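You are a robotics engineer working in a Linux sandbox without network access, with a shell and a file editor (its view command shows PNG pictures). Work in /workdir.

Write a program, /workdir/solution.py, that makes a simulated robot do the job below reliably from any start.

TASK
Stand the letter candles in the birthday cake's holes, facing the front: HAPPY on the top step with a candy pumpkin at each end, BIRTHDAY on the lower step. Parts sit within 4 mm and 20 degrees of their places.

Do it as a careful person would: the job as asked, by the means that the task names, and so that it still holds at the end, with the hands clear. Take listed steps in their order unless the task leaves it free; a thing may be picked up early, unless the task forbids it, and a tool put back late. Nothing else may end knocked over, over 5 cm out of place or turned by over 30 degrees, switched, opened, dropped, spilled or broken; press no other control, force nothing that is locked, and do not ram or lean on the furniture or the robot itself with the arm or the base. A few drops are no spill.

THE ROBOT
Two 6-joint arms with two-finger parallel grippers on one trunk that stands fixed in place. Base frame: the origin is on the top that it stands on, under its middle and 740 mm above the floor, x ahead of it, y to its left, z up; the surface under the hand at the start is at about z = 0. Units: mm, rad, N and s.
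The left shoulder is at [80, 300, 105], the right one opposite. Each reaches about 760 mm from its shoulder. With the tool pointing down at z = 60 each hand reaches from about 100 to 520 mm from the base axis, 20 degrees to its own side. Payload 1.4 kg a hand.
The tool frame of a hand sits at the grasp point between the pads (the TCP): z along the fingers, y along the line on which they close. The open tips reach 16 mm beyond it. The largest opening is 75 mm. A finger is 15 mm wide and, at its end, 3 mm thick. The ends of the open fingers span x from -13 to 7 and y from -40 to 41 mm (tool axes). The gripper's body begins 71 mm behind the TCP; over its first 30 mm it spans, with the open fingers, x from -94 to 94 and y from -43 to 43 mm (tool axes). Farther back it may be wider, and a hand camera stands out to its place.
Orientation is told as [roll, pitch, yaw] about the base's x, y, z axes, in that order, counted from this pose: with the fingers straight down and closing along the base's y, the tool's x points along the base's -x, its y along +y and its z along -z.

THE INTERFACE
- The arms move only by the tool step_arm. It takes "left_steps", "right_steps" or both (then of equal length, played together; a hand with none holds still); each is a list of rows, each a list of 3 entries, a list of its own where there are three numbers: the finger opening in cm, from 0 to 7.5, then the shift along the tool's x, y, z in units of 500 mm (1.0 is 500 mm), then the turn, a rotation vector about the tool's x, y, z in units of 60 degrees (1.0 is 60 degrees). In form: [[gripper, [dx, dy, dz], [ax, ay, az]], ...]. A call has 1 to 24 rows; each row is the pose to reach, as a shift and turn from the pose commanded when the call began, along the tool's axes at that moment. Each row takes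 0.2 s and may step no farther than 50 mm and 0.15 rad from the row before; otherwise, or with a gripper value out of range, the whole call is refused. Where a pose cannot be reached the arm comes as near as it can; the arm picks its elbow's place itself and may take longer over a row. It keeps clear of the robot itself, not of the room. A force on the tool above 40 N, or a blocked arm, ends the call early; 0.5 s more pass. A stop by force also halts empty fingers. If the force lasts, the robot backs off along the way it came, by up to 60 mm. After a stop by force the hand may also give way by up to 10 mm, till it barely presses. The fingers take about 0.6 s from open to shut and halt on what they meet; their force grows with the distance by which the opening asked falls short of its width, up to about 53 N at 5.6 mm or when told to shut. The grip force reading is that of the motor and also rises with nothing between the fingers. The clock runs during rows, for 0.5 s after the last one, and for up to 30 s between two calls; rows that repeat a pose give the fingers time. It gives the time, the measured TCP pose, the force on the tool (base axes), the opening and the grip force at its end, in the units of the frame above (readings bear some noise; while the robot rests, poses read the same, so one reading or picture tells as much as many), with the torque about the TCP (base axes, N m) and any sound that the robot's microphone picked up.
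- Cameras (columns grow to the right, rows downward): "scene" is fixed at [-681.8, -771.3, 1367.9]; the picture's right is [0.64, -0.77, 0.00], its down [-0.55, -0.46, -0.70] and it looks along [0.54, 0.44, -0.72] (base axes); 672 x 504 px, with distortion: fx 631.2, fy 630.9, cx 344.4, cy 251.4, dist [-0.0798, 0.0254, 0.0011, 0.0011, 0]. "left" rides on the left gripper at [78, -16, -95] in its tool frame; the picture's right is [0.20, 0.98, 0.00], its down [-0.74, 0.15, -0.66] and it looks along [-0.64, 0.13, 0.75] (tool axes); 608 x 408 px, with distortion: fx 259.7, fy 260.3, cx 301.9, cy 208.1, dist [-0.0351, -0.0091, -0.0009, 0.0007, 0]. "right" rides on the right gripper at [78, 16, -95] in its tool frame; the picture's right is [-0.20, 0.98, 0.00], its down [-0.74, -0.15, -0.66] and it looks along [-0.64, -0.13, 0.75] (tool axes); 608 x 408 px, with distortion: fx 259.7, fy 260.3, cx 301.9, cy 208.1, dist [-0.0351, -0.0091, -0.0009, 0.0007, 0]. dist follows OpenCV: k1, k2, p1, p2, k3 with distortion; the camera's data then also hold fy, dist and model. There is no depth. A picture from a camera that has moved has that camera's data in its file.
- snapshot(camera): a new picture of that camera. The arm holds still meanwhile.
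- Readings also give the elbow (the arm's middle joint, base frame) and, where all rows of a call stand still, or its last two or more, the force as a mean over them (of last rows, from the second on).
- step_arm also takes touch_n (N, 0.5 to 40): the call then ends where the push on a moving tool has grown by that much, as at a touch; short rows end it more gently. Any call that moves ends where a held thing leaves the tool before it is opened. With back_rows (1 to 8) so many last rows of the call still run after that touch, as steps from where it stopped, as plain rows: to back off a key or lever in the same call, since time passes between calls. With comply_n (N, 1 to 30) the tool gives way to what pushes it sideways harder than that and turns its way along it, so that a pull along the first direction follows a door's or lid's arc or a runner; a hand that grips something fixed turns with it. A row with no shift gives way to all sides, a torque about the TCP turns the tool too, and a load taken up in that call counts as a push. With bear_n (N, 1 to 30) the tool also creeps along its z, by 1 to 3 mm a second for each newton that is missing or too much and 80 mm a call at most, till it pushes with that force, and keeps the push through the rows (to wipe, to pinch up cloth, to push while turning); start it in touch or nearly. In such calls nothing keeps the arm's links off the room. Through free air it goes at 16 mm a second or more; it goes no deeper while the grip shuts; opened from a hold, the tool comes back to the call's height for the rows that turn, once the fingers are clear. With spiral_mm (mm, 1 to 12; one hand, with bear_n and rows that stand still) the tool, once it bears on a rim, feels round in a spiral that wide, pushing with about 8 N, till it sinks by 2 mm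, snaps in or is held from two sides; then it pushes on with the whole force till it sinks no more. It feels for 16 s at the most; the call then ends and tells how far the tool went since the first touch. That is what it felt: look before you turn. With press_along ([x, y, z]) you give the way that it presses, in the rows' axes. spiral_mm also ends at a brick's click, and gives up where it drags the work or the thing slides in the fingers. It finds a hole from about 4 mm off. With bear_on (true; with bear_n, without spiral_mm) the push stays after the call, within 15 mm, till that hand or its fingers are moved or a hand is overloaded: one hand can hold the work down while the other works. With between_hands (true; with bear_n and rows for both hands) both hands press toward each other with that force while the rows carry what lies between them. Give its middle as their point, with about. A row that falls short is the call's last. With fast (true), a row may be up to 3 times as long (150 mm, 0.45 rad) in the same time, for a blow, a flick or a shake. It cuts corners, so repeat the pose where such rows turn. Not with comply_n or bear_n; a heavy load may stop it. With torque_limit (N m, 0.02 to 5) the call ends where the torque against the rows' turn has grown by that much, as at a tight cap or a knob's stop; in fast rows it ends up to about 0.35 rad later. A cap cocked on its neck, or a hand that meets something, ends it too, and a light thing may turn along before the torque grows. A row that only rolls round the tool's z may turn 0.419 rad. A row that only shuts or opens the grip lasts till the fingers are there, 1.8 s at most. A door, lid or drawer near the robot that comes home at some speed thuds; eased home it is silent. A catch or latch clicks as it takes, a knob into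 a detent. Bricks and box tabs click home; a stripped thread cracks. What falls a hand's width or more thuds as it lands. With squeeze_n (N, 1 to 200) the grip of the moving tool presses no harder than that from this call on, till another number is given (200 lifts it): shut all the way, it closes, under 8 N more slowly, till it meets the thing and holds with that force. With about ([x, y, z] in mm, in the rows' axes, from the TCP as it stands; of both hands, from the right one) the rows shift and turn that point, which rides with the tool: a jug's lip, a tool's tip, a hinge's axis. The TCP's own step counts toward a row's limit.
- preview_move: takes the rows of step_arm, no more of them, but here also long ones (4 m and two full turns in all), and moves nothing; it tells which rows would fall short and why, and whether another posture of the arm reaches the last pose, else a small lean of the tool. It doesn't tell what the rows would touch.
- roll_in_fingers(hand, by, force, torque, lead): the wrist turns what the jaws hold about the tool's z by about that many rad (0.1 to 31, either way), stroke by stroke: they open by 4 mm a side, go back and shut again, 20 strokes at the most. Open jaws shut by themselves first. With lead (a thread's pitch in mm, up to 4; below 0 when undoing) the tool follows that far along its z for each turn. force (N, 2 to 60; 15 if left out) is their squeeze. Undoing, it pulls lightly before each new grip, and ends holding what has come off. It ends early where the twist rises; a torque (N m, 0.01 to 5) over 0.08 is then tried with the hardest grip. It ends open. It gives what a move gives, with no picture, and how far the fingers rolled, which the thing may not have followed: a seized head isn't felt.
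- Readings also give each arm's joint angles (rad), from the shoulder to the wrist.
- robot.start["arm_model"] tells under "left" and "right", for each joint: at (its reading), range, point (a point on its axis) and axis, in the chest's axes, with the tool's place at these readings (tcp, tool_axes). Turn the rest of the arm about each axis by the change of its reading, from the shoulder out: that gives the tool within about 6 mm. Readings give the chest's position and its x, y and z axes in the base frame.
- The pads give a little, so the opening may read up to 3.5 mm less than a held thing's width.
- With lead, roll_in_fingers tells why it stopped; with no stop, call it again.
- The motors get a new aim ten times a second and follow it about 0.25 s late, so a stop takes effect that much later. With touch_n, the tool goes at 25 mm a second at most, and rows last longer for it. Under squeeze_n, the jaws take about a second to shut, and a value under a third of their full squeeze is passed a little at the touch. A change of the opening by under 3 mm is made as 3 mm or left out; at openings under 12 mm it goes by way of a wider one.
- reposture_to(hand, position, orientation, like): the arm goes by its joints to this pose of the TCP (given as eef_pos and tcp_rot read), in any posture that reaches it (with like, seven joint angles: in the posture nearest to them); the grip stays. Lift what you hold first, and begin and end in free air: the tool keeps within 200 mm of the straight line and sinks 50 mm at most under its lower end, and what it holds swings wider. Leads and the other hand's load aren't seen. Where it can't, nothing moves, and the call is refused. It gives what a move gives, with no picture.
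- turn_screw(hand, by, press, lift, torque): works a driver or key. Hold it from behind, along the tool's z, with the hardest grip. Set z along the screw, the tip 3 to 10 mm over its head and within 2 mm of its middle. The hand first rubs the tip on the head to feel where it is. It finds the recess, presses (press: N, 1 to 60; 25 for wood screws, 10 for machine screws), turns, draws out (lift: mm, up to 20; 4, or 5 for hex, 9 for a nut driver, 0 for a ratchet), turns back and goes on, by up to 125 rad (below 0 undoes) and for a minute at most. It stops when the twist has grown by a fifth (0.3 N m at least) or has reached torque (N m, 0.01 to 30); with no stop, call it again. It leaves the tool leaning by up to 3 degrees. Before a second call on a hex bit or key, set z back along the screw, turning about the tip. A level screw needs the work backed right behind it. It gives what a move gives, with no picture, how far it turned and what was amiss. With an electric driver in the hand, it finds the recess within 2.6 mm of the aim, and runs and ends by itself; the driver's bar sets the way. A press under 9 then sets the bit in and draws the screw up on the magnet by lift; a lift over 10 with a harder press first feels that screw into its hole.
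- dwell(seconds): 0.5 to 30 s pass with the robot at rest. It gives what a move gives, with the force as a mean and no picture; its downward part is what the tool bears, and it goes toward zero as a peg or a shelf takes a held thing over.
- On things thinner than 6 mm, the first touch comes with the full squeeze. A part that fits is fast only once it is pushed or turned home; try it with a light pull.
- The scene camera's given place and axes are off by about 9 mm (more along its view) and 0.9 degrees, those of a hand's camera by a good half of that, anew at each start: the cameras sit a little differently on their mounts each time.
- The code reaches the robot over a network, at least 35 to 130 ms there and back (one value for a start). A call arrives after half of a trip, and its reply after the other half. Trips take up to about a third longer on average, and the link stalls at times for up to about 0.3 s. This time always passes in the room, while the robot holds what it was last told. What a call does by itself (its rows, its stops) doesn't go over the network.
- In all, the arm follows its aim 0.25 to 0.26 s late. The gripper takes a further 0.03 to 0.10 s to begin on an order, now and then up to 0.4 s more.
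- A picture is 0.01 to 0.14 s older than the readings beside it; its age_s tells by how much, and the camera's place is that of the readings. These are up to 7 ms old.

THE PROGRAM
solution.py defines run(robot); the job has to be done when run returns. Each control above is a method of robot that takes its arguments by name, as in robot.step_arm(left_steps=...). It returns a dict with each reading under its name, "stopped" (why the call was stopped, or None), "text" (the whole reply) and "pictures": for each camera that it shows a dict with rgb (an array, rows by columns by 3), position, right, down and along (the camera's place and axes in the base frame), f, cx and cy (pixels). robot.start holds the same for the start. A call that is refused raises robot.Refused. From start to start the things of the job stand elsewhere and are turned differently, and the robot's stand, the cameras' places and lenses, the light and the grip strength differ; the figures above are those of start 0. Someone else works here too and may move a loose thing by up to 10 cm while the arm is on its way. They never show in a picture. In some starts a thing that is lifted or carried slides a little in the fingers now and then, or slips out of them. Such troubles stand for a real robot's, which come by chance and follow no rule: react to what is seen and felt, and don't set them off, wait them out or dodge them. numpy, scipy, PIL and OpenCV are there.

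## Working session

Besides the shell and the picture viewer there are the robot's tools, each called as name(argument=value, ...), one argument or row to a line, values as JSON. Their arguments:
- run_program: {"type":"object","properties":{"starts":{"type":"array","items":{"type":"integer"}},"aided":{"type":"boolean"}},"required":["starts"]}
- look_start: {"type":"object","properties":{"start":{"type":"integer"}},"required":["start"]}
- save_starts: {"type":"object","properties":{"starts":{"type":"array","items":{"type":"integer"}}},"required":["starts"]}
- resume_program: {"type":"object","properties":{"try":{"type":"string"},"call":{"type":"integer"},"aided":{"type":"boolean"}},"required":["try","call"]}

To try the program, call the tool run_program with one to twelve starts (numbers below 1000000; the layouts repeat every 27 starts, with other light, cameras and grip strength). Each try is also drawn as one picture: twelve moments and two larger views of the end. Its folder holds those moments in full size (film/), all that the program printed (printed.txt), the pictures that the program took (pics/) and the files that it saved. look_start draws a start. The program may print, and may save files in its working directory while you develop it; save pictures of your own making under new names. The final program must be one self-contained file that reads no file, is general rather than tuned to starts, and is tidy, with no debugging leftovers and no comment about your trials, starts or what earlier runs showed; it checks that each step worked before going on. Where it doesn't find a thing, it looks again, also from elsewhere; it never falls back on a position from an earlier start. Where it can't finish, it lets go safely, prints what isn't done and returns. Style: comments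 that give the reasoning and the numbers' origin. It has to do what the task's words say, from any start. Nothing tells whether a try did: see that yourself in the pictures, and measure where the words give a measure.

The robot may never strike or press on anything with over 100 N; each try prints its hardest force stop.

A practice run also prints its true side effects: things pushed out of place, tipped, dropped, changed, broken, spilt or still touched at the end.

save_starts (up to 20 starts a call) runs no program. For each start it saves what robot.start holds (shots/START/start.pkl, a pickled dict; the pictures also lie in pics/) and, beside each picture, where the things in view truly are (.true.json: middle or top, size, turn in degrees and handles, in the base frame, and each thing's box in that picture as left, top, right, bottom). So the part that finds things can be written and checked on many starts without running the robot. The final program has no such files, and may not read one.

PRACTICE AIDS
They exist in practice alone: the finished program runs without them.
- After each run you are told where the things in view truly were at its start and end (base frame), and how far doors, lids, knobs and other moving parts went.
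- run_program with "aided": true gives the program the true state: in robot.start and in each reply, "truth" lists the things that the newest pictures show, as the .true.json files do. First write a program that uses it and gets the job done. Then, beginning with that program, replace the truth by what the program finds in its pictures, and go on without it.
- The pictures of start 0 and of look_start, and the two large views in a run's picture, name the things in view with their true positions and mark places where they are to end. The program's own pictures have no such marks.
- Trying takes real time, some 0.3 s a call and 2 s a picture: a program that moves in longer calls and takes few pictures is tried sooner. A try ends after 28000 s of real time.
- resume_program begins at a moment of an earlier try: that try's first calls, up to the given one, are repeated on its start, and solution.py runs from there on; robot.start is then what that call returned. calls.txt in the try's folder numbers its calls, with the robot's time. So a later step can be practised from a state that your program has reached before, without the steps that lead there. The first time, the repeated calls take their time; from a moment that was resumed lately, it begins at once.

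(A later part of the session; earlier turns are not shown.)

```bash
cd /workdir && cat src/30_picture.py src/40_models.py
```

```text
# --------------------------------------------------------------------------------------
# Pictures, and fitting the pose of a known shape to their edges
# --------------------------------------------------------------------------------------

# Colours as log(red/green), log(blue/green) and log(green), the first two counted from
# the gripper's grey: their middle and their scatter, measured on the things themselves.
COLOURS = {
    "grey": ((0.00, 0.02, 5.1), (0.06, 0.06, 0.45)),
    "dark": ((0.00, 0.00, 3.6), (0.08, 0.08, 0.45)),
    "cream": ((0.02, -0.14, 5.3), (0.06, 0.06, 0.30)),
    "wood": ((0.21, -0.33, 4.85), (0.07, 0.07, 0.33)),
    "stripe": ((0.42, -0.50, 4.0), (0.08, 0.10, 0.30)),
    "gold": ((0.24, -0.82, 4.75), (0.09, 0.16, 0.35)),
    "orange": ((0.61, -1.05, 4.6), (0.12, 0.25, 0.38)),
    "yellow": ((0.25, -1.60, 4.9), (0.10, 0.40, 0.35)),
    "brown": ((0.36, -0.28, 4.15), (0.08, 0.09, 0.33)),
    "red": ((1.00, -0.22, 3.9), (0.20, 0.13, 0.38)),
    "pink": ((0.62, 0.31, 4.45), (0.13, 0.10, 0.38)),
    "purple": ((0.44, 0.67, 4.1), (0.12, 0.16, 0.38)),
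    "blue": ((-0.38, 0.46, 4.4), (0.15, 0.12, 0.38)),
    "teal": ((-0.80, -0.02, 4.65), (0.25, 0.12, 0.38)),
    "green": ((-0.66, -0.61, 4.55), (0.22, 0.14, 0.42)),
}


def chroma(rgb):
    light = np.log(rgb + 8)  # the 8 keeps the grain of dark pixels from swinging the ratios
    return np.stack([light[..., 0] - light[..., 1], light[..., 2] - light[..., 1], light[..., 1]], -1)


class Picture:
    def __init__(self, data):
        self.rgb = np.asarray(data["rgb"], np.float32)
        self.size = np.array(self.rgb.shape[1::-1])
        self.focal = np.array([data["f"], data["fy"]])
        self.centre = np.array([data["cx"], data["cy"]])
        self.dist = np.array(data["dist"], float)
        u, _, vt = np.linalg.svd(np.array([data["right"], data["down"], data["along"]]).T)
        self.read = pose(u @ vt, data["position"])  # where the robot takes the camera to be

    def features(self):
        """For each colour, how likely each pixel is to be of it."""
        colour = chroma(cv2.GaussianBlur(self.rgb, (0, 0), 0.6))
        gripper = colour[-70:, 200:-200]  # its body fills the middle of the picture's lower edge
        colour[..., :2] -= np.median(gripper[..., :2], axis=(0, 1))
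        odds = {}
        for name, (middle, scatter) in COLOURS.items():
            off = cv2.transform(colour, np.c_[np.eye(3), -np.array(middle)] / np.array(scatter)[:, None])
            odds[name] = (1 + cv2.transform(off * off, np.ones((1, 3))) / 4) ** -3
        total = sum(odds.values())
        features = {name: value / total for name, value in odds.items()}
        features["brown"] += features["stripe"]  # the T, in its shades, spans both
        features["timber"] = features["wood"] + features["brown"]  # wood, lit or shaded
        features["shade"] = -0.8 * colour[..., 2]
        features["ring"] = 0.8 * (colour[..., 0] - colour[..., 1] - colour[..., 2])
        features["spike"] = 0.8 * (colour[..., 1] - colour[..., 0]) - colour[..., 2]  # paler than wood, darker than icing
        return features

    def px(self, P):
        """Pixels of points given in the camera's frame."""
        xy = P[..., :2] / np.maximum(P[..., 2:], 1e-3)
        x, y = xy[..., 0], xy[..., 1]
        r = np.minimum(x * x + y * y, 3.0)  # the lens model folds back beyond the picture's corners
        k1, k2, p1, p2, k3 = self.dist
        gain = 1 + r * (k1 + r * (k2 + r * k3))
        bent = np.stack([x * gain + 2 * p1 * x * y + p2 * (r + 2 * x * x),
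                         y * gain + 2 * p2 * x * y + p1 * (r + 2 * y * y)], -1)
        return bent * self.focal + self.centre

    def rays(self, uv):
        xy = (np.asarray(uv, float) - self.centre) / self.focal
        for _ in range(8):
            xy = xy + (uv - self.px(np.c_[xy, np.ones(len(xy))])) / self.focal
        return np.c_[xy, np.ones(len(xy))]

    def shows(self, P, margin=4):
        uv = self.px(P)
        return (P[..., 2] > 20) & np.all((uv > margin) & (uv < self.size - margin), axis=-1)

    def motion(self, T, P):
        """How the pixels of a thing's points P move with a small motion of the thing."""
        uv = self.px(apply(T, P))
        shifts = np.stack([self.px(apply(T, P + 0.01 * e)) - uv for e in np.eye(3)], -1) / 0.01
        return uv, np.concatenate([shifts, np.cross(P[:, None], shifts)], -1)


def sample(image, uv):
    """The image at a table of pixels (rows x columns x 2)."""
    return cv2.remap(image, uv.astype(np.float32), None, cv2.INTER_LINEAR, borderMode=cv2.BORDER_REPLICATE)


def find_edges(picture, uv, across, feature, reach):
    """Looks from each pixel uv up to reach pixels along and against across for the place
    where the feature falls. Gives how far off that place is, and the height of the fall."""
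    s = np.arange(-reach - 3, reach + 3.01, 0.5)
    line = uv[:, None] + s[:, None] * across[:, None]
    beside = across[:, None, ::-1] * (1, -1)
    colours, value = (sum(sample(image, line + k * beside) for k in (-1, 0, 1)) / 3
                      for image in (picture.rgb, picture.features[feature]))
    fall = -5 * ndimage.gaussian_filter1d(value, 2, axis=1, order=1)
    fall[:, :5] = fall[:, -5:] = -1
    i, k = np.arange(len(uv)), (fall * np.exp(-0.4 * (s / reach) ** 2)).argmax(axis=1)
    height = fall[i, k]
    # A feature is not linear in the light, so it would shift a blurred edge. The exact
    # place is the steepest point of the mix between the colours on the two sides.
    contrast = colours[i, np.maximum(k - 5, 0)] - colours[i, np.minimum(k + 5, len(s) - 1)]
    fall = -ndimage.gaussian_filter1d(np.einsum("nsc,nc->ns", colours, contrast), 1.4, axis=1, order=1)
    near = np.abs(np.arange(len(s)) - k[:, None]) <= 3
    k = np.where(near, fall, -np.inf).argmax(axis=1).clip(1, len(s) - 2)
    before, top, after = fall[i, k - 1], fall[i, k], fall[i, k + 1]
    return s[k] + 0.25 * np.clip((before - after) / (before - 2 * top + after - 1e-9), -2, 2), height


class Fit:
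    """The pose T of a thing in the camera's frame, from a guess with the covariance spread.

    edges(T) lists what shows at the pose T, in the thing's frame, as groups of: points on
    edges, their directions, the way out of the thing, and a feature that falls that way.
    info and pull are what the picture alone says: its cost is x'(info)x - 2(pull)'x for a
    small motion x of T. seen counts the edge points in view, met those found in place."""

    def __init__(self, picture, guess, spread, edges):
        self.T, self.info, self.pull = guess, np.zeros((6, 6)), np.zeros(6)
        self.seen = self.met = 0
        self.prior, self.moved = np.linalg.inv(spread), np.zeros(6)
        reach, last_rounds = None, 2
        while last_rounds:
            groups = self.in_view(picture, edges)
            if not groups:
                self.seen = self.met = 0
                return
            J = np.concatenate([group[0] for group in groups])
            if reach is None:
                reach = np.clip(2.5 * np.sqrt(np.percentile(np.sum(J @ spread * J, axis=1), 80)), 3, 26)
            found = [find_edges(picture, *group[1:], reach) for group in groups]
            offset, height = (np.concatenate(column) for column in zip(*found))
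            self.improve(guess, J, offset, np.clip(height / 0.2 - 0.5, 0, 1), reach / 5)
            last_rounds -= reach == 3
            reach = max(3, 0.6 * reach)

    def in_view(self, picture, edges):
        groups = []
        for P, along, outward, feature in edges(self.T):
            keep = picture.shows(apply(self.T, P))
            if keep.any():
                uv, J = picture.motion(self.T, P[keep])
                across = np.einsum("nij,nj->ni", J[..., :3], along[keep])[:, ::-1] * (1, -1)
                sense = np.sign(np.einsum("ni,nij,nj->n", across, J[..., :3], outward[keep]))
                across *= (sense / (np.linalg.norm(across, axis=1) + 1e-9))[:, None]
                groups.append((np.einsum("ni,nij->nj", across, J), uv, across, feature))
        return groups

    def improve(self, guess, J, offset, sure, tolerance):
        """A robust least-squares step; the tolerance (pixels) narrows as it goes."""
        step = np.zeros(6)
        for slack in (4, 2, 1.5, 1, 1):
            weight = sure / (1 + ((offset - J @ step) / (slack * tolerance)) ** 2) ** 2 / tolerance ** 2
            self.info = J.T @ (J * weight[:, None])
            step = np.linalg.solve(self.info + self.prior, J.T @ (weight * offset) - self.prior @ self.moved)
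        self.T = self.T @ nudge(step)
        self.moved = six(inv(guess) @ self.T)
        self.left = offset - J @ step
        self.pull = J.T @ (weight * self.left)
        self.hits = (sure > 0.3) & (np.abs(self.left) < 0.8)
        self.seen, self.met = len(offset), int(self.hits.sum())

    @property
    def share(self):
        return self.met / max(self.seen, 1)

    @property
    def merit(self):
        return 2 * self.met - self.seen

    @property
    def spread(self):
        return np.linalg.inv(self.info + self.prior)


# --------------------------------------------------------------------------------------
# The shapes of the things, measured in close pictures. Each stands at z = 0 with its
# x along its rows of holes (the way the words read) and its y toward its back.
# --------------------------------------------------------------------------------------

UP = np.array([0.0, 0.0, 1.0])


def select(group, keep):
    return tuple(column[keep] for column in group[:3]) + group[3:]


def facing(eye, P, outward):
    """The cosine between each outward direction and the way to eye."""
    return np.sum((eye - P) * outward, axis=1) / np.linalg.norm(eye - P, axis=1)


def plate_outline(eye, rim, foot):
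    """The outline of a plate: its top edge on the far sides, its foot on the near ones."""
    P, along, outward = rim
    P = P.copy()
    P[facing(eye, P, outward) > 0, 2] = foot
    return P, along, outward


def rings(holes, radius):
    outward = np.tile(circle(8), (len(holes), 1))
    return np.repeat(holes, 8, axis=0) + radius * outward, np.cross(UP, outward), outward


class Cake:
    name = "cake"
    turn = 2 * math.pi  # the turn after which it looks the same
    height = 153.0  # with candles on it
    seat = 4.0  # its holes are 18 mm deep, so a part's foot rests that far above the icing
    holes = np.array([(34 * (i - 3), 42, 104) for i in range(7)]
                     + [(34 * (i - 3.5), -44, 58) for i in range(8)], float)
    tiers = Shape([slab(130, 5, 79, 12, (58, 104)), slab(147.5, -90, 90, 12, (6, 58))], 1000)
    shape = Shape(tiers.solids + [box((-160, 160), (-105, 105), (0, 6.5))], 15)
    stripes = [border(130, 5, 79, 12, 84.3, 8), border(147.5, -90, 90, 12, 38, 8)]  # their upper edges
    board = border(159.8, -104.7, 104.7, 4, 6.7, 10)
    # For the search: colour, height, (half length, front, back) of an area, and its weight
    areas = [("gold", 6, (160, -105, 105), 3), ("gold", 6, (140, -85, 85), -3), ("gold", 6, (185, -130, 130), -1),
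             ("stripe", 24, (156, -99, 99), 3), ("stripe", 24, (138, -81, 81), -3),
             ("stripe", 72, (139, -4, 88), 3), ("stripe", 72, (121, 14, 70), -3),
             ("cream", 104, (130, 5, 79), 0.4), ("cream", 58, (147, -90, 0), 0.4)]

    @classmethod
    def edges(cls, eye, free):
        groups = []
        for P, along, outward in cls.stripes:
            groups.append(select((P, along, np.tile(UP, (len(P), 1)), "stripe"), facing(eye, P, outward) > 0.3))
        board = plate_outline(eye, cls.board, 1.3)
        groups.append(select(board + ("gold",), ~cls.tiers.crossed(eye, board[0], 3)))
        ring = rings(cls.holes[free], 5.4)
        groups.append(select(ring + ("ring",), ~cls.tiers.crossed(eye, ring[0] + 4 * UP, 3)))
        return groups


class Block:
    name = "block"
    turn = math.pi
    height, seat = 73.0, 0.0
    holes = np.array([(x, y, 28) for y in (-40, 40) for x in (-84, -28, 28, 84)], float)
    shape = Shape([slab(120, -75, 75, 8, (0, 28))], 15)
    rim = border(120, -74.8, 74.8, 8.3, 28, 7)
    areas = [("wood", 14, (124, -79, 79), 2.5), ("wood", 14, (155, -110, 110), -1.5)]

    @classmethod
    def edges(cls, eye, free):
        return [plate_outline(eye, cls.rim, 0) + ("timber",),
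                rings(cls.holes[free], 2.75) + ("shade",)]


def bowl(top, bottom, straight, widest):
    a = np.linspace(0, math.pi, 7)
    arc = np.c_[straight + (widest - straight) * np.sin(a), (top + bottom + (top - bottom) * np.cos(a)) / 2]
    return [(-8.8, top), *arc, (-8.8, bottom)]


def stroke(a, b):
    """A stroke of a letter: 4.4 mm wide with round ends, 9 mm thick, cut off by the foot."""
    a, b = np.array(a, float), np.array(b, float)
    along = (b - a) / np.linalg.norm(b - a)
    rim = 2.2 * circle(8)[:, :2] @ np.array([along, (-along[1], along[0])])
    return [(x, y, max(z, 4)) for x, z in np.r_[a + rim, b + rim] for y in (-4.5, 4.5)]


SPIKE = 22.0  # its length under each part
TIP = np.array([0.0, 0.0, -SPIKE])
POINT = Shape([np.r_[turned([(1.5, 0), (1.5, 4 - SPIKE)], 8), turned([(0.4, -SPIKE)], 8)]], 1.5)
FOOT = Shape([box((-11, 11), (-4.5, 4.5), (0, 4))], 1000)
CARRIED = Shape([np.r_[box((-12, 12), (-8, 8), (0, 40)), [TIP]]], 1000)  # about the room that any part takes


class Letter:
    thickness = 9.0
    middle = np.array([0.0, 0.0, 21.0])  # where the pads take it
    bulk = Shape([box((-11, 11), (-4.5, 4.5), (0, 40)), box((-9, 9), (-0.5, 0.5), (40, 45))], 12)  # with wicks

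    def __init__(self, name, colour, symmetric, *lines):
        self.name, self.symmetric = name, symmetric
        self.pieces = [(Shape([stroke(a, b) for line in lines for a, b in zip(line, line[1:])], 1.7), colour)]


class Pumpkin:
    name, symmetric = "pumpkin", True
    thickness = 26.0
    middle = np.array([0.0, 0.0, 11.5])
    bulk = Shape([turned([(8, 0), (13.5, 6), (13.5, 15), (3, 27)], 8)], 30)
    body = turned([(13 * math.cos(a), 10.5 + 10.5 * math.sin(a)) for a in np.linspace(-1.25, 1.25, 9)], 20)
    pieces = [(Shape([body], 5), "orange"), (Shape([turned([(2.5, 21), (1.8, 27)], 8)], 1.5), "green")]


STEM = [(-8.8, 4), (-8.8, 37.8)]
KINDS = {kind.name: kind for kind in (
    Letter("H", "red", True, STEM, [(8.8, 4), (8.8, 37.8)], [(-8.8, 22.3), (8.8, 22.3)]),
    Letter("A", "blue", True, [(-8.8, 4), (0, 37.8), (8.8, 4)], [(-5, 18), (5, 18)]),
    Letter("P", "green", False, STEM, bowl(37.8, 21, 1, 8.8)),
    Letter("Y", "purple", True, [(0, 4), (0, 22)], [(-8.8, 37.8), (0, 22), (8.8, 37.8)]),
    Letter("B", "pink", False, STEM, bowl(37.8, 23, 0, 6.8), bowl(23, 7, 1.5, 8.8)),
    Letter("I", "teal", True, [(0, 7), (0, 37.8)], [(-5, 7), (5, 7)], [(-5, 37.8), (5, 37.8)]),
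    Letter("R", "yellow", False, STEM, bowl(37.8, 22, 1, 8.4), [(-0.5, 22), (8.8, 4)]),
    Letter("T", "brown", True, [(0, 4), (0, 37.8)], [(-8.8, 37.8), (8.8, 37.8)]),
    Letter("D", "orange", False, STEM, bowl(37.8, 7, -2, 8.8)),
    Pumpkin)}

# What belongs in each of the cake's holes, and the order that the card behind it shows:
# HAPPY, the pumpkins, BIRTHDAY.
WANTED = ["pumpkin", *"HAPPY", "pumpkin", *"BIRTHDAY"]
ORDER = [1, 2, 3, 4, 5, 0, 6, *range(7, 15)]


@functools.cache
def gripper(opening):
    """The fingers and their carriage in the tool frame. A finger is a pyramid with an upright
    face toward the camera and a back that slants away at 43 degrees."""
    tip = [(6, 0, 16.3), (6, 2.9, 16.1), (-4.5, 0, 16.4), (-4.5, 1.5, 16.1)]
    kink = [(6, 0, -10.7), (6, 7.7, -10.7), (-30, 0, -10.7), (-30, 3, -10.7)]
    root = [(x, y, z) for x in (6, -63) for y in (0, 24) for z in (-48, -71) if (x, y, z) != (-63, 24, -48)]
    fingers = [[(x, side * (opening / 2 + y), z) for x, y, z in corners]
               for side in (1, -1) for corners in (tip + kink, kink + root)]
    return Shape(fingers + [box((-94, 6), (-43, 43), (-101, -62))], 1000)


@functools.cache
def hand(opening, side):
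    """The same with the camera (a 28 mm cube on a stalk) and the wrist's motors."""
    camera = box((59, 97), (-16 * side - 16, -16 * side + 16), (-114, -76))
    stalk = np.r_[camera[::2], box((0, 0), (-10, 10), (-160, -130))]
    return Shape(gripper(opening).solids + [camera, stalk, box((-84, 0), (-40, 40), (-200, -101))], 1000)


def finger_edges(opening):
    """Points on the fingers' outlines in the tool frame: (points, along, outward, feature)."""
    lines = [((6, 2.93, 16.09), (6, 7.68, -10.69), (0, 1, 0), 8),
             ((6, 7.68, -10.69), (6, 23.02, -47.42), (0, 1, 0), 10),
             ((-4.49, 0, 16.39), (-18.45, 0.24, 1.81), (0, -1, 0), 8),
             ((-18.45, 0.24, 1.81), (-48.25, 2.35, -31.1), (0, -1, 0), 8),
             ((6, 0.4, 16.09), (6, 1.9, 16.09), (0, 0, 1), 3),
             ((4.5, 0.1, 16.13), (-3.5, 0.1, 16.36), (0, 0, 1), 4)]
    rows = []
    for a, b, outward, count in lines:
        a, run = np.add(a, (0, opening / 2, 0)), np.subtract(b, a)
        for side in (1, -1):
            rows += [np.array([a + t * run, run, outward]) * (1, side, 1) for t in np.linspace(0.1, 0.9, count)]
    return (*np.array(rows).transpose(1, 0, 2), "shade")
```

```bash
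cd /workdir && cat src/60_arm.py src/70_world.py
```

```text
# --------------------------------------------------------------------------------------
# An arm: moving it, and what is known of its errors
# --------------------------------------------------------------------------------------

SQUEEZE = 20  # N: some hundred times a candle's weight
MOST_LEAD = np.repeat([10, 2.5 * DEG], 3)  # twice what friction holds back


class Blocked(Exception):
    """A move was stopped by force or fell short."""


class Arm:
    def __init__(self, robot, name):
        self.robot, self.name = robot, name
        self.kin = Kinematics(robot.start["arm_model"][name], np.array(robot.start["chest position"]))
        self.side = 1 if name == "left" else -1
        self.note(robot.start)
        self.given_mount = inv(self.read) @ Picture(robot.start["pictures"][name]).read
        self.errors = np.zeros(15)  # offsets of six joints and of the camera, and three joints' sag
        self.opening = self.width
        self.aim = self.read  # the commanded pose
        self.lead = np.zeros(6)  # how far the command runs ahead of where the tool is to be
        self.held = None

    def note(self, reply):
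        self.read = read_pose(reply, self.name)
        self.width = reply[self.name + "_width"]
        self.force = np.array(reply[self.name + "_force"])

    @property
    def mount(self):
        return self.given_mount @ nudge(self.errors[6:12])

    @staticmethod
    def loads(q):
        """The weight's lever on the shoulder, the elbow and the wrist's bend, each about 1."""
        upper, fore, hand = np.sin(np.cumsum(q[1:4]))
        return np.array([upper + 0.7 * fore - 0.3 * hand, fore - 0.5 * hand, -hand])

    def offsets(self, q):
        return self.errors[:6] + np.r_[0, self.errors[12:] * self.loads(q), 0, 0]

    def true_angles(self):
        q = self.kin.angles(self.read)
        return q + self.offsets(q)

    def tool(self):
        return self.kin.tool(self.true_angles())

    def as_read(self, q):
        """The readings at which the joints truly stand at q."""
        return q - self.offsets(q - self.offsets(q))

    def spare(self, T):
        """The room that the joints have left at a tool pose; their ends go by their readings."""
        q = self.kin.angles(T)
        return -1.0 if q is None else self.kin.spare(q - self.offsets(q))

    def send(self, poses, rest=0, **options):
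        """Commands one row for each pose, and rest more that stand still."""
        poses = list(poses) + [poses[-1]] * rest
        for first in range(0, len(poses), 24):
            steps = [six(inv(self.aim) @ T) for T in poses[first:first + 24]]
            rows = [[min(self.opening / 10, 7.5), (x[:3] / 500).tolist(), (x[3:] / (60 * DEG)).tolist()]
                    for x in steps]
            reply = self.robot.step_arm(**{self.name + "_steps": rows}, **options)
            self.note(reply)
            self.aim = self.aim @ nudge(steps[-1])
            if reply["stopped"] or "out of reach" in reply["text"]:
                self.anchor()
                raise Blocked(f"the {self.name} arm was stopped: {reply['stopped'] or 'out of reach'}")

    def follow(self, path):
        """Goes along a finely spaced list of postures, in rows of up to 35 mm and 0.11 rad."""
        poses = [self.kin.tool(self.as_read(q)) for q in path]
        rows = [self.aim]
        for here, ahead in zip(poses, poses[1:]):
            step = six(inv(rows[-1]) @ ahead)
            if np.linalg.norm(step[:3]) > 35 or np.linalg.norm(step[3:]) > 0.11:
                rows.append(here)
        self.lead = np.zeros(6)
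        self.send(rows[1:] + poses[-1:], rest=2)

    def steer(self, goal, point, tolerance, tries=4):
        """Goes straight to a pose nearby. Friction leaves the tool some millimetres off, so a share
        of what is missing is added to the command until a point of the tool is within tolerance.
        Gives that point's miss in the base frame."""
        q = self.kin.angles(goal)
        if self.spare(goal) < -0.02:
            raise Blocked(f"the {self.name} arm can't reach")
        wanted = self.kin.tool(self.as_read(q)) @ pose(p=point)
        for _ in range(tries):
            command = pose(rot(self.lead[3:]) @ wanted[:3, :3], wanted[:3, 3] + self.lead[:3]) @ pose(p=-point)
            way = six(inv(self.aim) @ command)
            count = math.ceil(max(np.linalg.norm(way[:3]) / 12, np.linalg.norm(way[3:]) / 0.07, 1))
            self.send([self.aim @ nudge(way * (k + 1) / count) for k in range(count)], rest=1)
            got = self.read @ pose(p=point)
            miss = np.r_[wanted[:3, 3] - got[:3, 3], rotvec(wanted[:3, :3] @ got[:3, :3].T)]
            self.lead += miss * np.repeat([0.6, 0.4], 3)  # higher gains overshoot where a joint breaks loose
            self.lead = np.clip(self.lead, -MOST_LEAD, MOST_LEAD)
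            if np.linalg.norm(miss[:2]) < tolerance and abs(miss[2]) < tolerance + 1:
                break
        return miss[:3]

    def fingers(self, opening):
        self.opening = opening
        self.send([self.aim], rest=1, squeeze_n=SQUEEZE)

    def anchor(self):
        """Rows count from the commanded pose, which is never reported: this sets it anew."""
        R = self.read[:3, :3] @ DOWN
        turn = [math.atan2(R[2, 1], R[2, 2]), -math.asin(R[2, 0]), math.atan2(R[1, 0], R[0, 0])]
        self.aim, self.lead = self.read, np.zeros(6)
        self.note(self.robot.reposture_to(hand=self.name, position=self.read[:3, 3].tolist(), orientation=turn))

    def look(self):
        return View(self, self.robot.snapshot(camera=self.name)["pictures"][self.name])


class View(Picture):
    """A picture from a hand, with the arm's posture and the things that were found in it."""

    def __init__(self, arm, data):
        super().__init__(data)
        self.arm, self.opening = arm, round(min(arm.width, 75))
        self.angles = arm.kin.angles(self.read @ inv(arm.given_mount))
        self.found = {}

    @property
    def camera(self):
        return self.arm.kin.tool(self.angles + self.arm.offsets(self.angles)) @ self.arm.mount

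    def pose_of(self, thing):
        return self.found[thing].T if thing in self.found else inv(self.camera) @ thing.pose

    def silhouette(self, T, shape, corner, size):
        """Draws a shape into the part of the picture with that corner and size."""
        mask = np.zeros(4 * size[::-1], np.float32)  # four times as fine, as OpenCV fills a little wide
        for solid in shape.solids:
            uv = np.round(4 * (self.px(apply(T, solid)) - corner) + 1.5).astype(np.int32)
            cv2.fillConvexPoly(mask, cv2.convexHull(uv), 1.0)
        return cv2.resize(mask, tuple(size), interpolation=cv2.INTER_AREA)


# --------------------------------------------------------------------------------------
# What is where. The arms' readings are off by degrees, so the offsets of their joints and
# cameras are worked out together with the places of the things, from all sightings so far.
# --------------------------------------------------------------------------------------

def spread_of(*sigmas):
    return np.diag(np.square(sigmas))


class Thing:
    """The cake or a block. Each time it is found moved, it gets a new place."""

    def __init__(self, model):
        self.model = model
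        self.place = None  # x, y, yaw
        self.inspected = False  # whether the parts on it have been looked for

    @property
    def pose(self):
        return upright(*self.place)

    def seat(self, hole, yaw=0.0):
        """The pose, in this thing's frame, of a part that stands in a hole."""
        return pose(rot([0, 0, yaw]), self.model.holes[hole] + self.model.seat * UP)


class Part:
    """A candle or a pumpkin. local is its pose in the frame of what it stands on or, while it is
    held, of the tool."""

    def __init__(self, kind, on, local):
        self.kind, self.on, self.local = kind, on, local

    @property
    def pose(self):
        return self.on.pose @ self.local

    @property
    def hole(self):
        """The hole that it stands in, if any."""
        off = np.linalg.norm(self.on.model.holes + self.on.model.seat * UP - self.local[:3, 3], axis=1)
        return int(off.argmin()) if off.min() < 5 else None


class World:
    # How far the joints and the cameras' mounts are off at most starts, by the task's figures
    ERRORS = np.r_[[2.2 * DEG] * 6, [4.5] * 3, [0.35 * DEG] * 3, [1.0 * DEG] * 3]

    def __init__(self, arms):
        self.arms = arms
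        self.places, self.sightings = [], []
        self.cake, self.blocks, self.parts = Thing(Cake), [], []
        self.spread = np.diag(np.tile(self.ERRORS, len(arms)) ** 2)

    @property
    def things(self):
        return [thing for thing in [self.cake] + self.blocks if thing.place is not None]

    def free_holes(self, thing, without=None):
        others = [part.local[:3, 3] for part in self.parts if part.on is thing and part is not without]
        return [i for i, hole in enumerate(thing.model.holes) if all(np.linalg.norm(hole - p) > 20 for p in others)]

    def predict(self, arm, angles, place):
        """A thing's pose in an arm's camera (of the tool, without place), how it depends on
        the unknowns, and the covariance that play in the joints and the fit add to it."""
        count = len(self.ERRORS)
        J = np.zeros((6, count * len(self.arms) + 3 * len(self.places)))
        own = J[:, count * self.arms.index(arm):]
        tool, points, axes = arm.kin.chain(angles + arm.offsets(angles))
        where = tool if place is None else upright(*place)
        T = inv(tool @ arm.mount) @ where
        own[:, 6:12] = -adjoint(inv(T))
        if place is not None:
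            own[:, :6] = -adjoint(inv(where)) @ np.c_[np.cross(points, axes), axes].T
            own[:, 12:15] = own[:, 1:4] * arm.loads(angles)
            column = count * len(self.arms) + 3 * [p is place for p in self.places].index(True)
            J[:2, column:column + 2], J[5, column + 2] = where[:2, :2].T, 1
        play = own[:, :12] * np.r_[[0.12 * DEG] * 6, [0.4] * 3, [0.08 * DEG] * 3]
        return T, J, play @ play.T

    def record(self, view, place, fit):
        """Adds a sighting and solves for all the unknowns again (Gauss-Newton)."""
        self.sightings.append((view.arm, view.angles, place, fit))
        count = len(self.ERRORS)
        for _ in range(5):
            now = np.concatenate([arm.errors for arm in self.arms] + [np.zeros(3)] * len(self.places))
            sigma = np.concatenate([self.ERRORS] * len(self.arms) + [(100, 100, 1)] * len(self.places))
            A, b = np.diag(sigma ** -2.0), -now / sigma ** 2
            for arm, angles, where, seen in self.sightings:
                T, J, play = self.predict(arm, angles, where)
                soften = np.linalg.inv(np.eye(6) + seen.info @ play)
                A += J.T @ soften @ seen.info @ J
                b += J.T @ soften @ (seen.pull - seen.info @ six(inv(seen.T) @ T))
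            self.spread = np.linalg.inv(A)
            step = self.spread @ b
            for i, arm in enumerate(self.arms):
                arm.errors += step[count * i:count * (i + 1)]
            for where, change in zip(self.places, step[count * len(self.arms):].reshape(-1, 3)):
                where += change
            if np.abs(step / sigma).max() < 0.05:
                break

    def new_place(self, T, sigma=100.0):
        self.places.append(np.array([T[0, 3], T[1, 3], yaw_of(T)]))
        self.spread = np.pad(self.spread, (0, 3))
        self.spread[-3:, -3:] = spread_of(sigma, sigma, sigma / 100)
        return self.places[-1]

    def expect(self, view, place):
        T, J, play = self.predict(view.arm, view.angles, place)
        return T, J @ self.spread @ J.T + play
```

```bash
cd /workdir && cat src/75_things.py src/77_parts.py
```

```text
# --------------------------------------------------------------------------------------
# Finding the fingers, the cake and the blocks in a view
# --------------------------------------------------------------------------------------

CELL = 7.0  # mm, of the top views that are searched
FIELD = np.stack(np.meshgrid(np.arange(-60, 680, CELL), np.arange(-680, 680, CELL), indexing="ij"), -1)
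SURPRISE = 30.0  # a chi-square of six degrees of freedom passes this once in 25,000 times
CAMERA = np.zeros(3)


def covers(world, view, but=None):
    """All that may hide something in a view, as (pose in the camera, shape)."""
    tool = inv(view.arm.mount)
    out = [(tool, gripper(view.opening))]
    out += [(view.pose_of(thing), thing.model.shape) for thing in world.things if thing is not but]
    out += [(view.pose_of(part.on) @ part.local, part.kind.bulk)
            for part in world.parts if part.on and but not in (part, part.on)]
    if view.arm.held not in (None, but):
        out.append((tool @ view.arm.held.local, CARRIED))
    return out


def find_fingers(world, view):
    """The fingers are always in the picture, and tell how the camera sits on its mount."""
    fit = Fit(view, *world.expect(view, None), lambda T: [finger_edges(view.arm.width)])
    if fit.share > 0.7:
        world.record(view, None, fit)


def fit_thing(world, view, thing, guess, spread):
    others = covers(world, view, thing)
    own = [(part.local, part.kind.bulk) for part in world.parts if part.on is thing]
    free = world.free_holes(thing)
    if thing is not world.cake and not thing.inspected:  # any of its holes may hold a letter
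        own, free = [(pose(p=hole), Letter.bulk) for hole in thing.model.holes], []

    def edges(T):
        groups = thing.model.edges(inv(T)[:3, 3], free)
        P = apply(T, np.concatenate([group[0] for group in groups]))
        shown = ~hidden(CAMERA, P, others + [(T @ local, shape) for local, shape in own], 1.5)
        ends = np.cumsum([len(group[0]) for group in groups])
        return [select(group, keep) for group, keep in zip(groups, np.split(shown, ends))]

    return Fit(view, guess, spread, edges)


@functools.cache
def area_kernels(model):
    """For each yaw in steps of 10 degrees, the weights of the model's areas on the search grid."""
    grid = CELL * (np.moveaxis(np.indices((67, 67)), 0, -1) - 33)
    kernels = {}
    for yaw in np.arange(0, model.turn - 0.01, 10 * DEG):
        u, v = np.moveaxis(grid @ rot([0, 0, yaw])[:2, :2], -1, 0)
        layers = kernels[yaw] = {}
        for colour, z, (half, front, back), weight in model.areas:
            inside = np.minimum(half - np.abs(u), np.minimum(v - front, back - v))
            layers[colour, z] = layers.get((colour, z), 0) + weight * np.clip(inside / CELL + 0.5, 0, 1)
    return kernels


def likely_poses(view, model, allowed):
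    """Where the model's coloured areas match the picture as seen from above, best first."""
    kernels, back, top_views = area_kernels(model), inv(view.camera), {}
    for colour, z in kernels[0]:
        P = apply(back, np.dstack([FIELD, np.full(FIELD.shape[:2], z)]))
        top_views[colour, z] = sample(view.features[colour], view.px(P)) * view.shows(P)
    score = allowed * np.array([sum(cv2.filter2D(top_views[key], -1, kernel, borderType=cv2.BORDER_CONSTANT)
                                    for key, kernel in layers.items()) for layers in kernels.values()])
    # Less than 25 cells' worth of a match is hardly a corner of the thing.
    peaks = np.argwhere((score == ndimage.maximum_filter(score, 5, mode="wrap")) & (score > max(25, score.max() / 2)))
    peaks = sorted(peaks, key=lambda peak: -score[tuple(peak)])[:4]
    return [back @ upright(*FIELD[i, j], list(kernels)[k]) for k, i, j in peaks]


def search(world, view, thing, allowed):
    """The best fit of a thing anywhere on the allowed cells, if it leaves no doubt."""
    def refit(guess, size):
        fit = fit_thing(world, view, thing, guess, size ** 2 * spread_of(1, 1, 1, 0.003, 0.003, 0.007))
        if fit.share > 0.4:  # its first rounds may have been led astray, so once more from there
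            fit = fit_thing(world, view, thing, fit.T, 25 * spread_of(1, 1, 1, 0.005, 0.005, 0.007))
        return fit

    fits = [refit(guess, 14) for guess in likely_poses(view, thing.model, allowed)]
    if not fits:
        return None
    best = max(fits, key=lambda fit: fit.merit)
    # A fit that is one hole off along the rows meets most edges, too.
    pitch = thing.model.holes[1] - thing.model.holes[0]
    best = max([best] + [refit(best.T @ pose(p=k * pitch), 5) for k in (-1, 1)], key=lambda fit: fit.merit)
    lean = math.acos(min(1, (view.camera @ best.T)[2, 2]))
    return best if beyond_doubt(best) and lean < 12 * DEG else None


def beyond_doubt(fit):
    """Right fits meet four fifths of their edges or more, and from nearby are good to a millimetre."""
    return fit.met > 50 and fit.share > 0.76 and np.diag(fit.spread)[:3].max() < 1.5 ** 2


def surprise(world, view, thing, fit):
    T, spread = world.expect(view, thing.place)
    off = six(inv(T) @ fit.T)
    return off @ np.linalg.solve(spread + fit.spread, off)


def within(place, radius):
    return np.linalg.norm(FIELD - place[:2], axis=-1) < radius


def track(world, view, thing, insist=False):
    """Finds a known thing in a view, also after it was moved. Unless told to insist, it does
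    not search for a thing of which little should show."""
    T, spread = world.expect(view, thing.place)
    loose = spread + spread_of(2, 2, 0.5, 0.003, 0.003, 0.02)  # the hands may have nudged it
    fit = fit_thing(world, view, thing, T, loose)
    if fit.seen < 50 and not insist:
        return False
    if fit.met < (14 if insist else 35) or fit.share < 0.7 or fit.moved @ np.linalg.solve(loose, fit.moved) > SURPRISE \
            or np.diag(spread)[:3].max() > 8 ** 2:
        fit = search(world, view, thing, within(thing.place, 170))  # moved by 100 mm, and the arm's error
        if fit is None:
            return False
        if abs(wrap(yaw_of(inv(T) @ fit.T))) > thing.model.turn / 2:
            fit = fit_thing(world, view, thing, fit.T @ upright(0, 0, math.pi), loose)
    if surprise(world, view, thing, fit) > SURPRISE:
        if not beyond_doubt(fit):
            return False
        thing.place = world.new_place(view.camera @ fit.T)
    view.found[thing] = fit
    world.record(view, thing.place, fit)
    return True


def discover(world, view):
    """Searches a view for the cake and for blocks that are not known yet."""
    for thing in [world.cake] * (world.cake.place is None) + [Thing(Block)]:
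        allowed = np.ones(FIELD.shape[:2], bool)
        for known in world.things:
            allowed &= ~within(known.place, 170)
        fit = search(world, view, thing, allowed)
        if fit:
            thing.place = world.new_place(view.camera @ fit.T)
            view.found[thing] = fit
            world.record(view, thing.place, fit)
            if thing is not world.cake:
                world.blocks.append(thing)


# --------------------------------------------------------------------------------------
# Finding the candles and the pumpkins
# --------------------------------------------------------------------------------------

def patch(image, corner, size):
    return sample(image, corner + np.indices(size[::-1]).transpose(1, 2, 0)[..., ::-1])


def resemblance(view, kind, T, reach):
    """How well a part at the pose T, give or take reach pixels, covers the pixels of its colour
    and no others (0 to 1), and the ray to its middle where it does so best."""
    shape, colour = kind.pieces[0]
    uv = view.px(apply(T, np.concatenate(shape.solids)))
    corner = np.floor(uv.min(axis=0)).astype(int) - 3
    size = np.ceil(uv.max(axis=0)).astype(int) + 4 - corner
    drawn = cv2.GaussianBlur(view.silhouette(T, shape, corner, size), (0, 0), 0.6)
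    seen = patch(view.features[colour], corner - reach, size + 2 * reach)
    both = 2 * cv2.matchTemplate(seen, drawn, cv2.TM_CCORR)
    _, score, _, shift = cv2.minMaxLoc(both / (both + cv2.matchTemplate(seen, drawn, cv2.TM_SQDIFF) + 1e-6))
    return score, view.rays([view.px(apply(T, kind.middle)) + shift - reach])[0]


def onto_level(T, ray, height):
    """Where a ray from the camera meets a level of a thing at the pose T, in the thing's frame."""
    back = inv(T)
    way = back[:3, :3] @ ray
    return back[:3, 3] + way * (height - back[2, 3]) / way[2]


def in_sight(world, view, P, but=None):
    return view.shows(P) & ~hidden(CAMERA, P, covers(world, view, but))


YAWS = np.arange(24) * 15 * DEG


def recognise(world, views, thing, hole):
    """Which part stands at a hole: (kind, its foot's place, the evidence for each yaw), or None."""
    spot = thing.seat(hole)[:3, 3]
    corners = spot + box((-8, 8), (-8, 8), (5, 30))
    views = [view for view in views if thing in view.found
             and in_sight(world, view, apply(view.pose_of(thing), corners)).all()]
    views = sorted(views, key=lambda view: np.linalg.norm(apply(view.pose_of(thing), spot)))[:4]
    best, most = None, 0.0
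    for kind in KINDS.values():
        evidence, places, top = np.zeros(len(YAWS)), [], 0.0
        for view in views:
            T = view.pose_of(thing)
            middle = apply(T, spot + kind.middle)
            scale = view.focal[0] / middle[2]  # pixels to the millimetre
            reach = round(16 * scale)  # a part may stand beside its hole
            around = patch(view.features[kind.pieces[0][1]], view.px(middle) - 2 * reach, np.array([4 * reach] * 2))
            if around.sum() < 120 * scale ** 2:  # the thinnest letter covers twice that many square mm
                continue
            yaws = YAWS[:1 if kind is Pumpkin else 12 if kind.symmetric else 24]
            scores, rays = zip(*[resemblance(view, kind, T @ pose(rot([0, 0, yaw]), spot), reach) for yaw in yaws])
            foot = onto_level(T, rays[np.argmax(scores)], spot[2] + kind.middle[2]) - kind.middle
            if max(scores) > 0.7 and np.linalg.norm(foot - spot) < 20:
                evidence += scale * np.maximum(np.resize(scores, len(YAWS)) - 0.5, 0)
                top = max(top, *scores)
                places.append(foot)
        if top > 0.78 and evidence.max() > most:
            best, most = (kind, np.median(places, axis=0), evidence), evidence.max()
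    return best


def inspect(world, views, thing):
    """Adds the parts that stand in a thing's holes and are not known yet."""
    found = [(hole, recognise(world, views, thing, hole)) for hole in world.free_holes(thing)]
    found = [(hole, *result) for hole, result in found if result]
    # Letters on one block mostly face one way. That settles those that look alike from both sides.
    common = sum((evidence - np.roll(evidence, 12) for _, _, _, evidence in found), np.zeros(len(YAWS)))
    front = np.angle(common @ np.exp(1j * YAWS))
    for hole, kind, foot, evidence in found:
        k = (evidence * (1 + 0.02 * np.sign(np.cos(YAWS - front)))).argmax()
        before, top, after = evidence[[k - 1, k, (k + 1) % len(YAWS)]]
        yaw = YAWS[k] + 7.5 * DEG * (before - after) / (before - 2 * top + after - 1e-9)
        seat = thing.seat(hole, yaw)
        world.parts.append(Part(kind, thing, seat if np.linalg.norm(foot - seat[:3, 3]) < 6 else pose(seat[:3, :3], foot)))
    thing.inspected = True


def fit_part(world, view, part, guess, spread):
    others = covers(world, view, part)
    pieces = part.kind.pieces + [(POINT, "spike")] * (part.on is None)

    def edges(T):
        eye = inv(T)[:3, 3]
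        groups = []
        for shape, colour in pieces:
            group = shape.outline(eye, 2.5 * np.linalg.norm(eye) / view.focal[0]) + (colour,)
            own = [(T, other) for other, _ in pieces if other is not shape] + [(T, FOOT)] * (shape is POINT)
            P = apply(T, group[0])
            groups.append(select(group, ~hidden(CAMERA, P, others, 0.3) & ~hidden(CAMERA, P, own, -0.1)))
        return groups

    return Fit(view, guess, spread, edges)


def confirm(world, view, part):
    """Checks that a standing part is where it is thought to be, and refines its pose."""
    T = view.pose_of(part.on)
    play = 1.0 if part.hole is not None else 5.0
    spread = spread_of(play, play, 1.5, 1.5 * DEG, 1.5 * DEG, 1e-4 if part.kind is Pumpkin else 8 * DEG)
    fit = fit_part(world, view, part, T @ part.local, spread)
    DBG("confirm", view, part, fit)
    if fit.met < 12 or fit.share < 0.55:
        return False
    part.local = inv(T) @ fit.T
    return True


def check_hold(world, view):
    """Checks that the held part is still in the fingers, and follows it if it has slid."""
    part, tool = view.arm.held, inv(view.arm.mount)
    A = adjoint(inv(part.local) @ pose(p=(0, 0, 10)))  # it slides between the pads and turns about them

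    def attempt(slide, turn):
        tip = turn if part.kind is Pumpkin else 0.7 * DEG
        return fit_part(world, view, part, tool @ part.local, A @ spread_of(slide, 0.4, slide, tip, turn, tip) @ A.T)

    firm, slid = attempt(0.6, 0.8 * DEG), attempt(3, 5 * DEG)
    DBG("hold", view, part, firm, slid)
    fit = firm if firm.merit > slid.merit - 8 else slid
    if fit.met < 12 or fit.share < 0.5:
        return False
    part.local = inv(tool) @ fit.T
    return True
```

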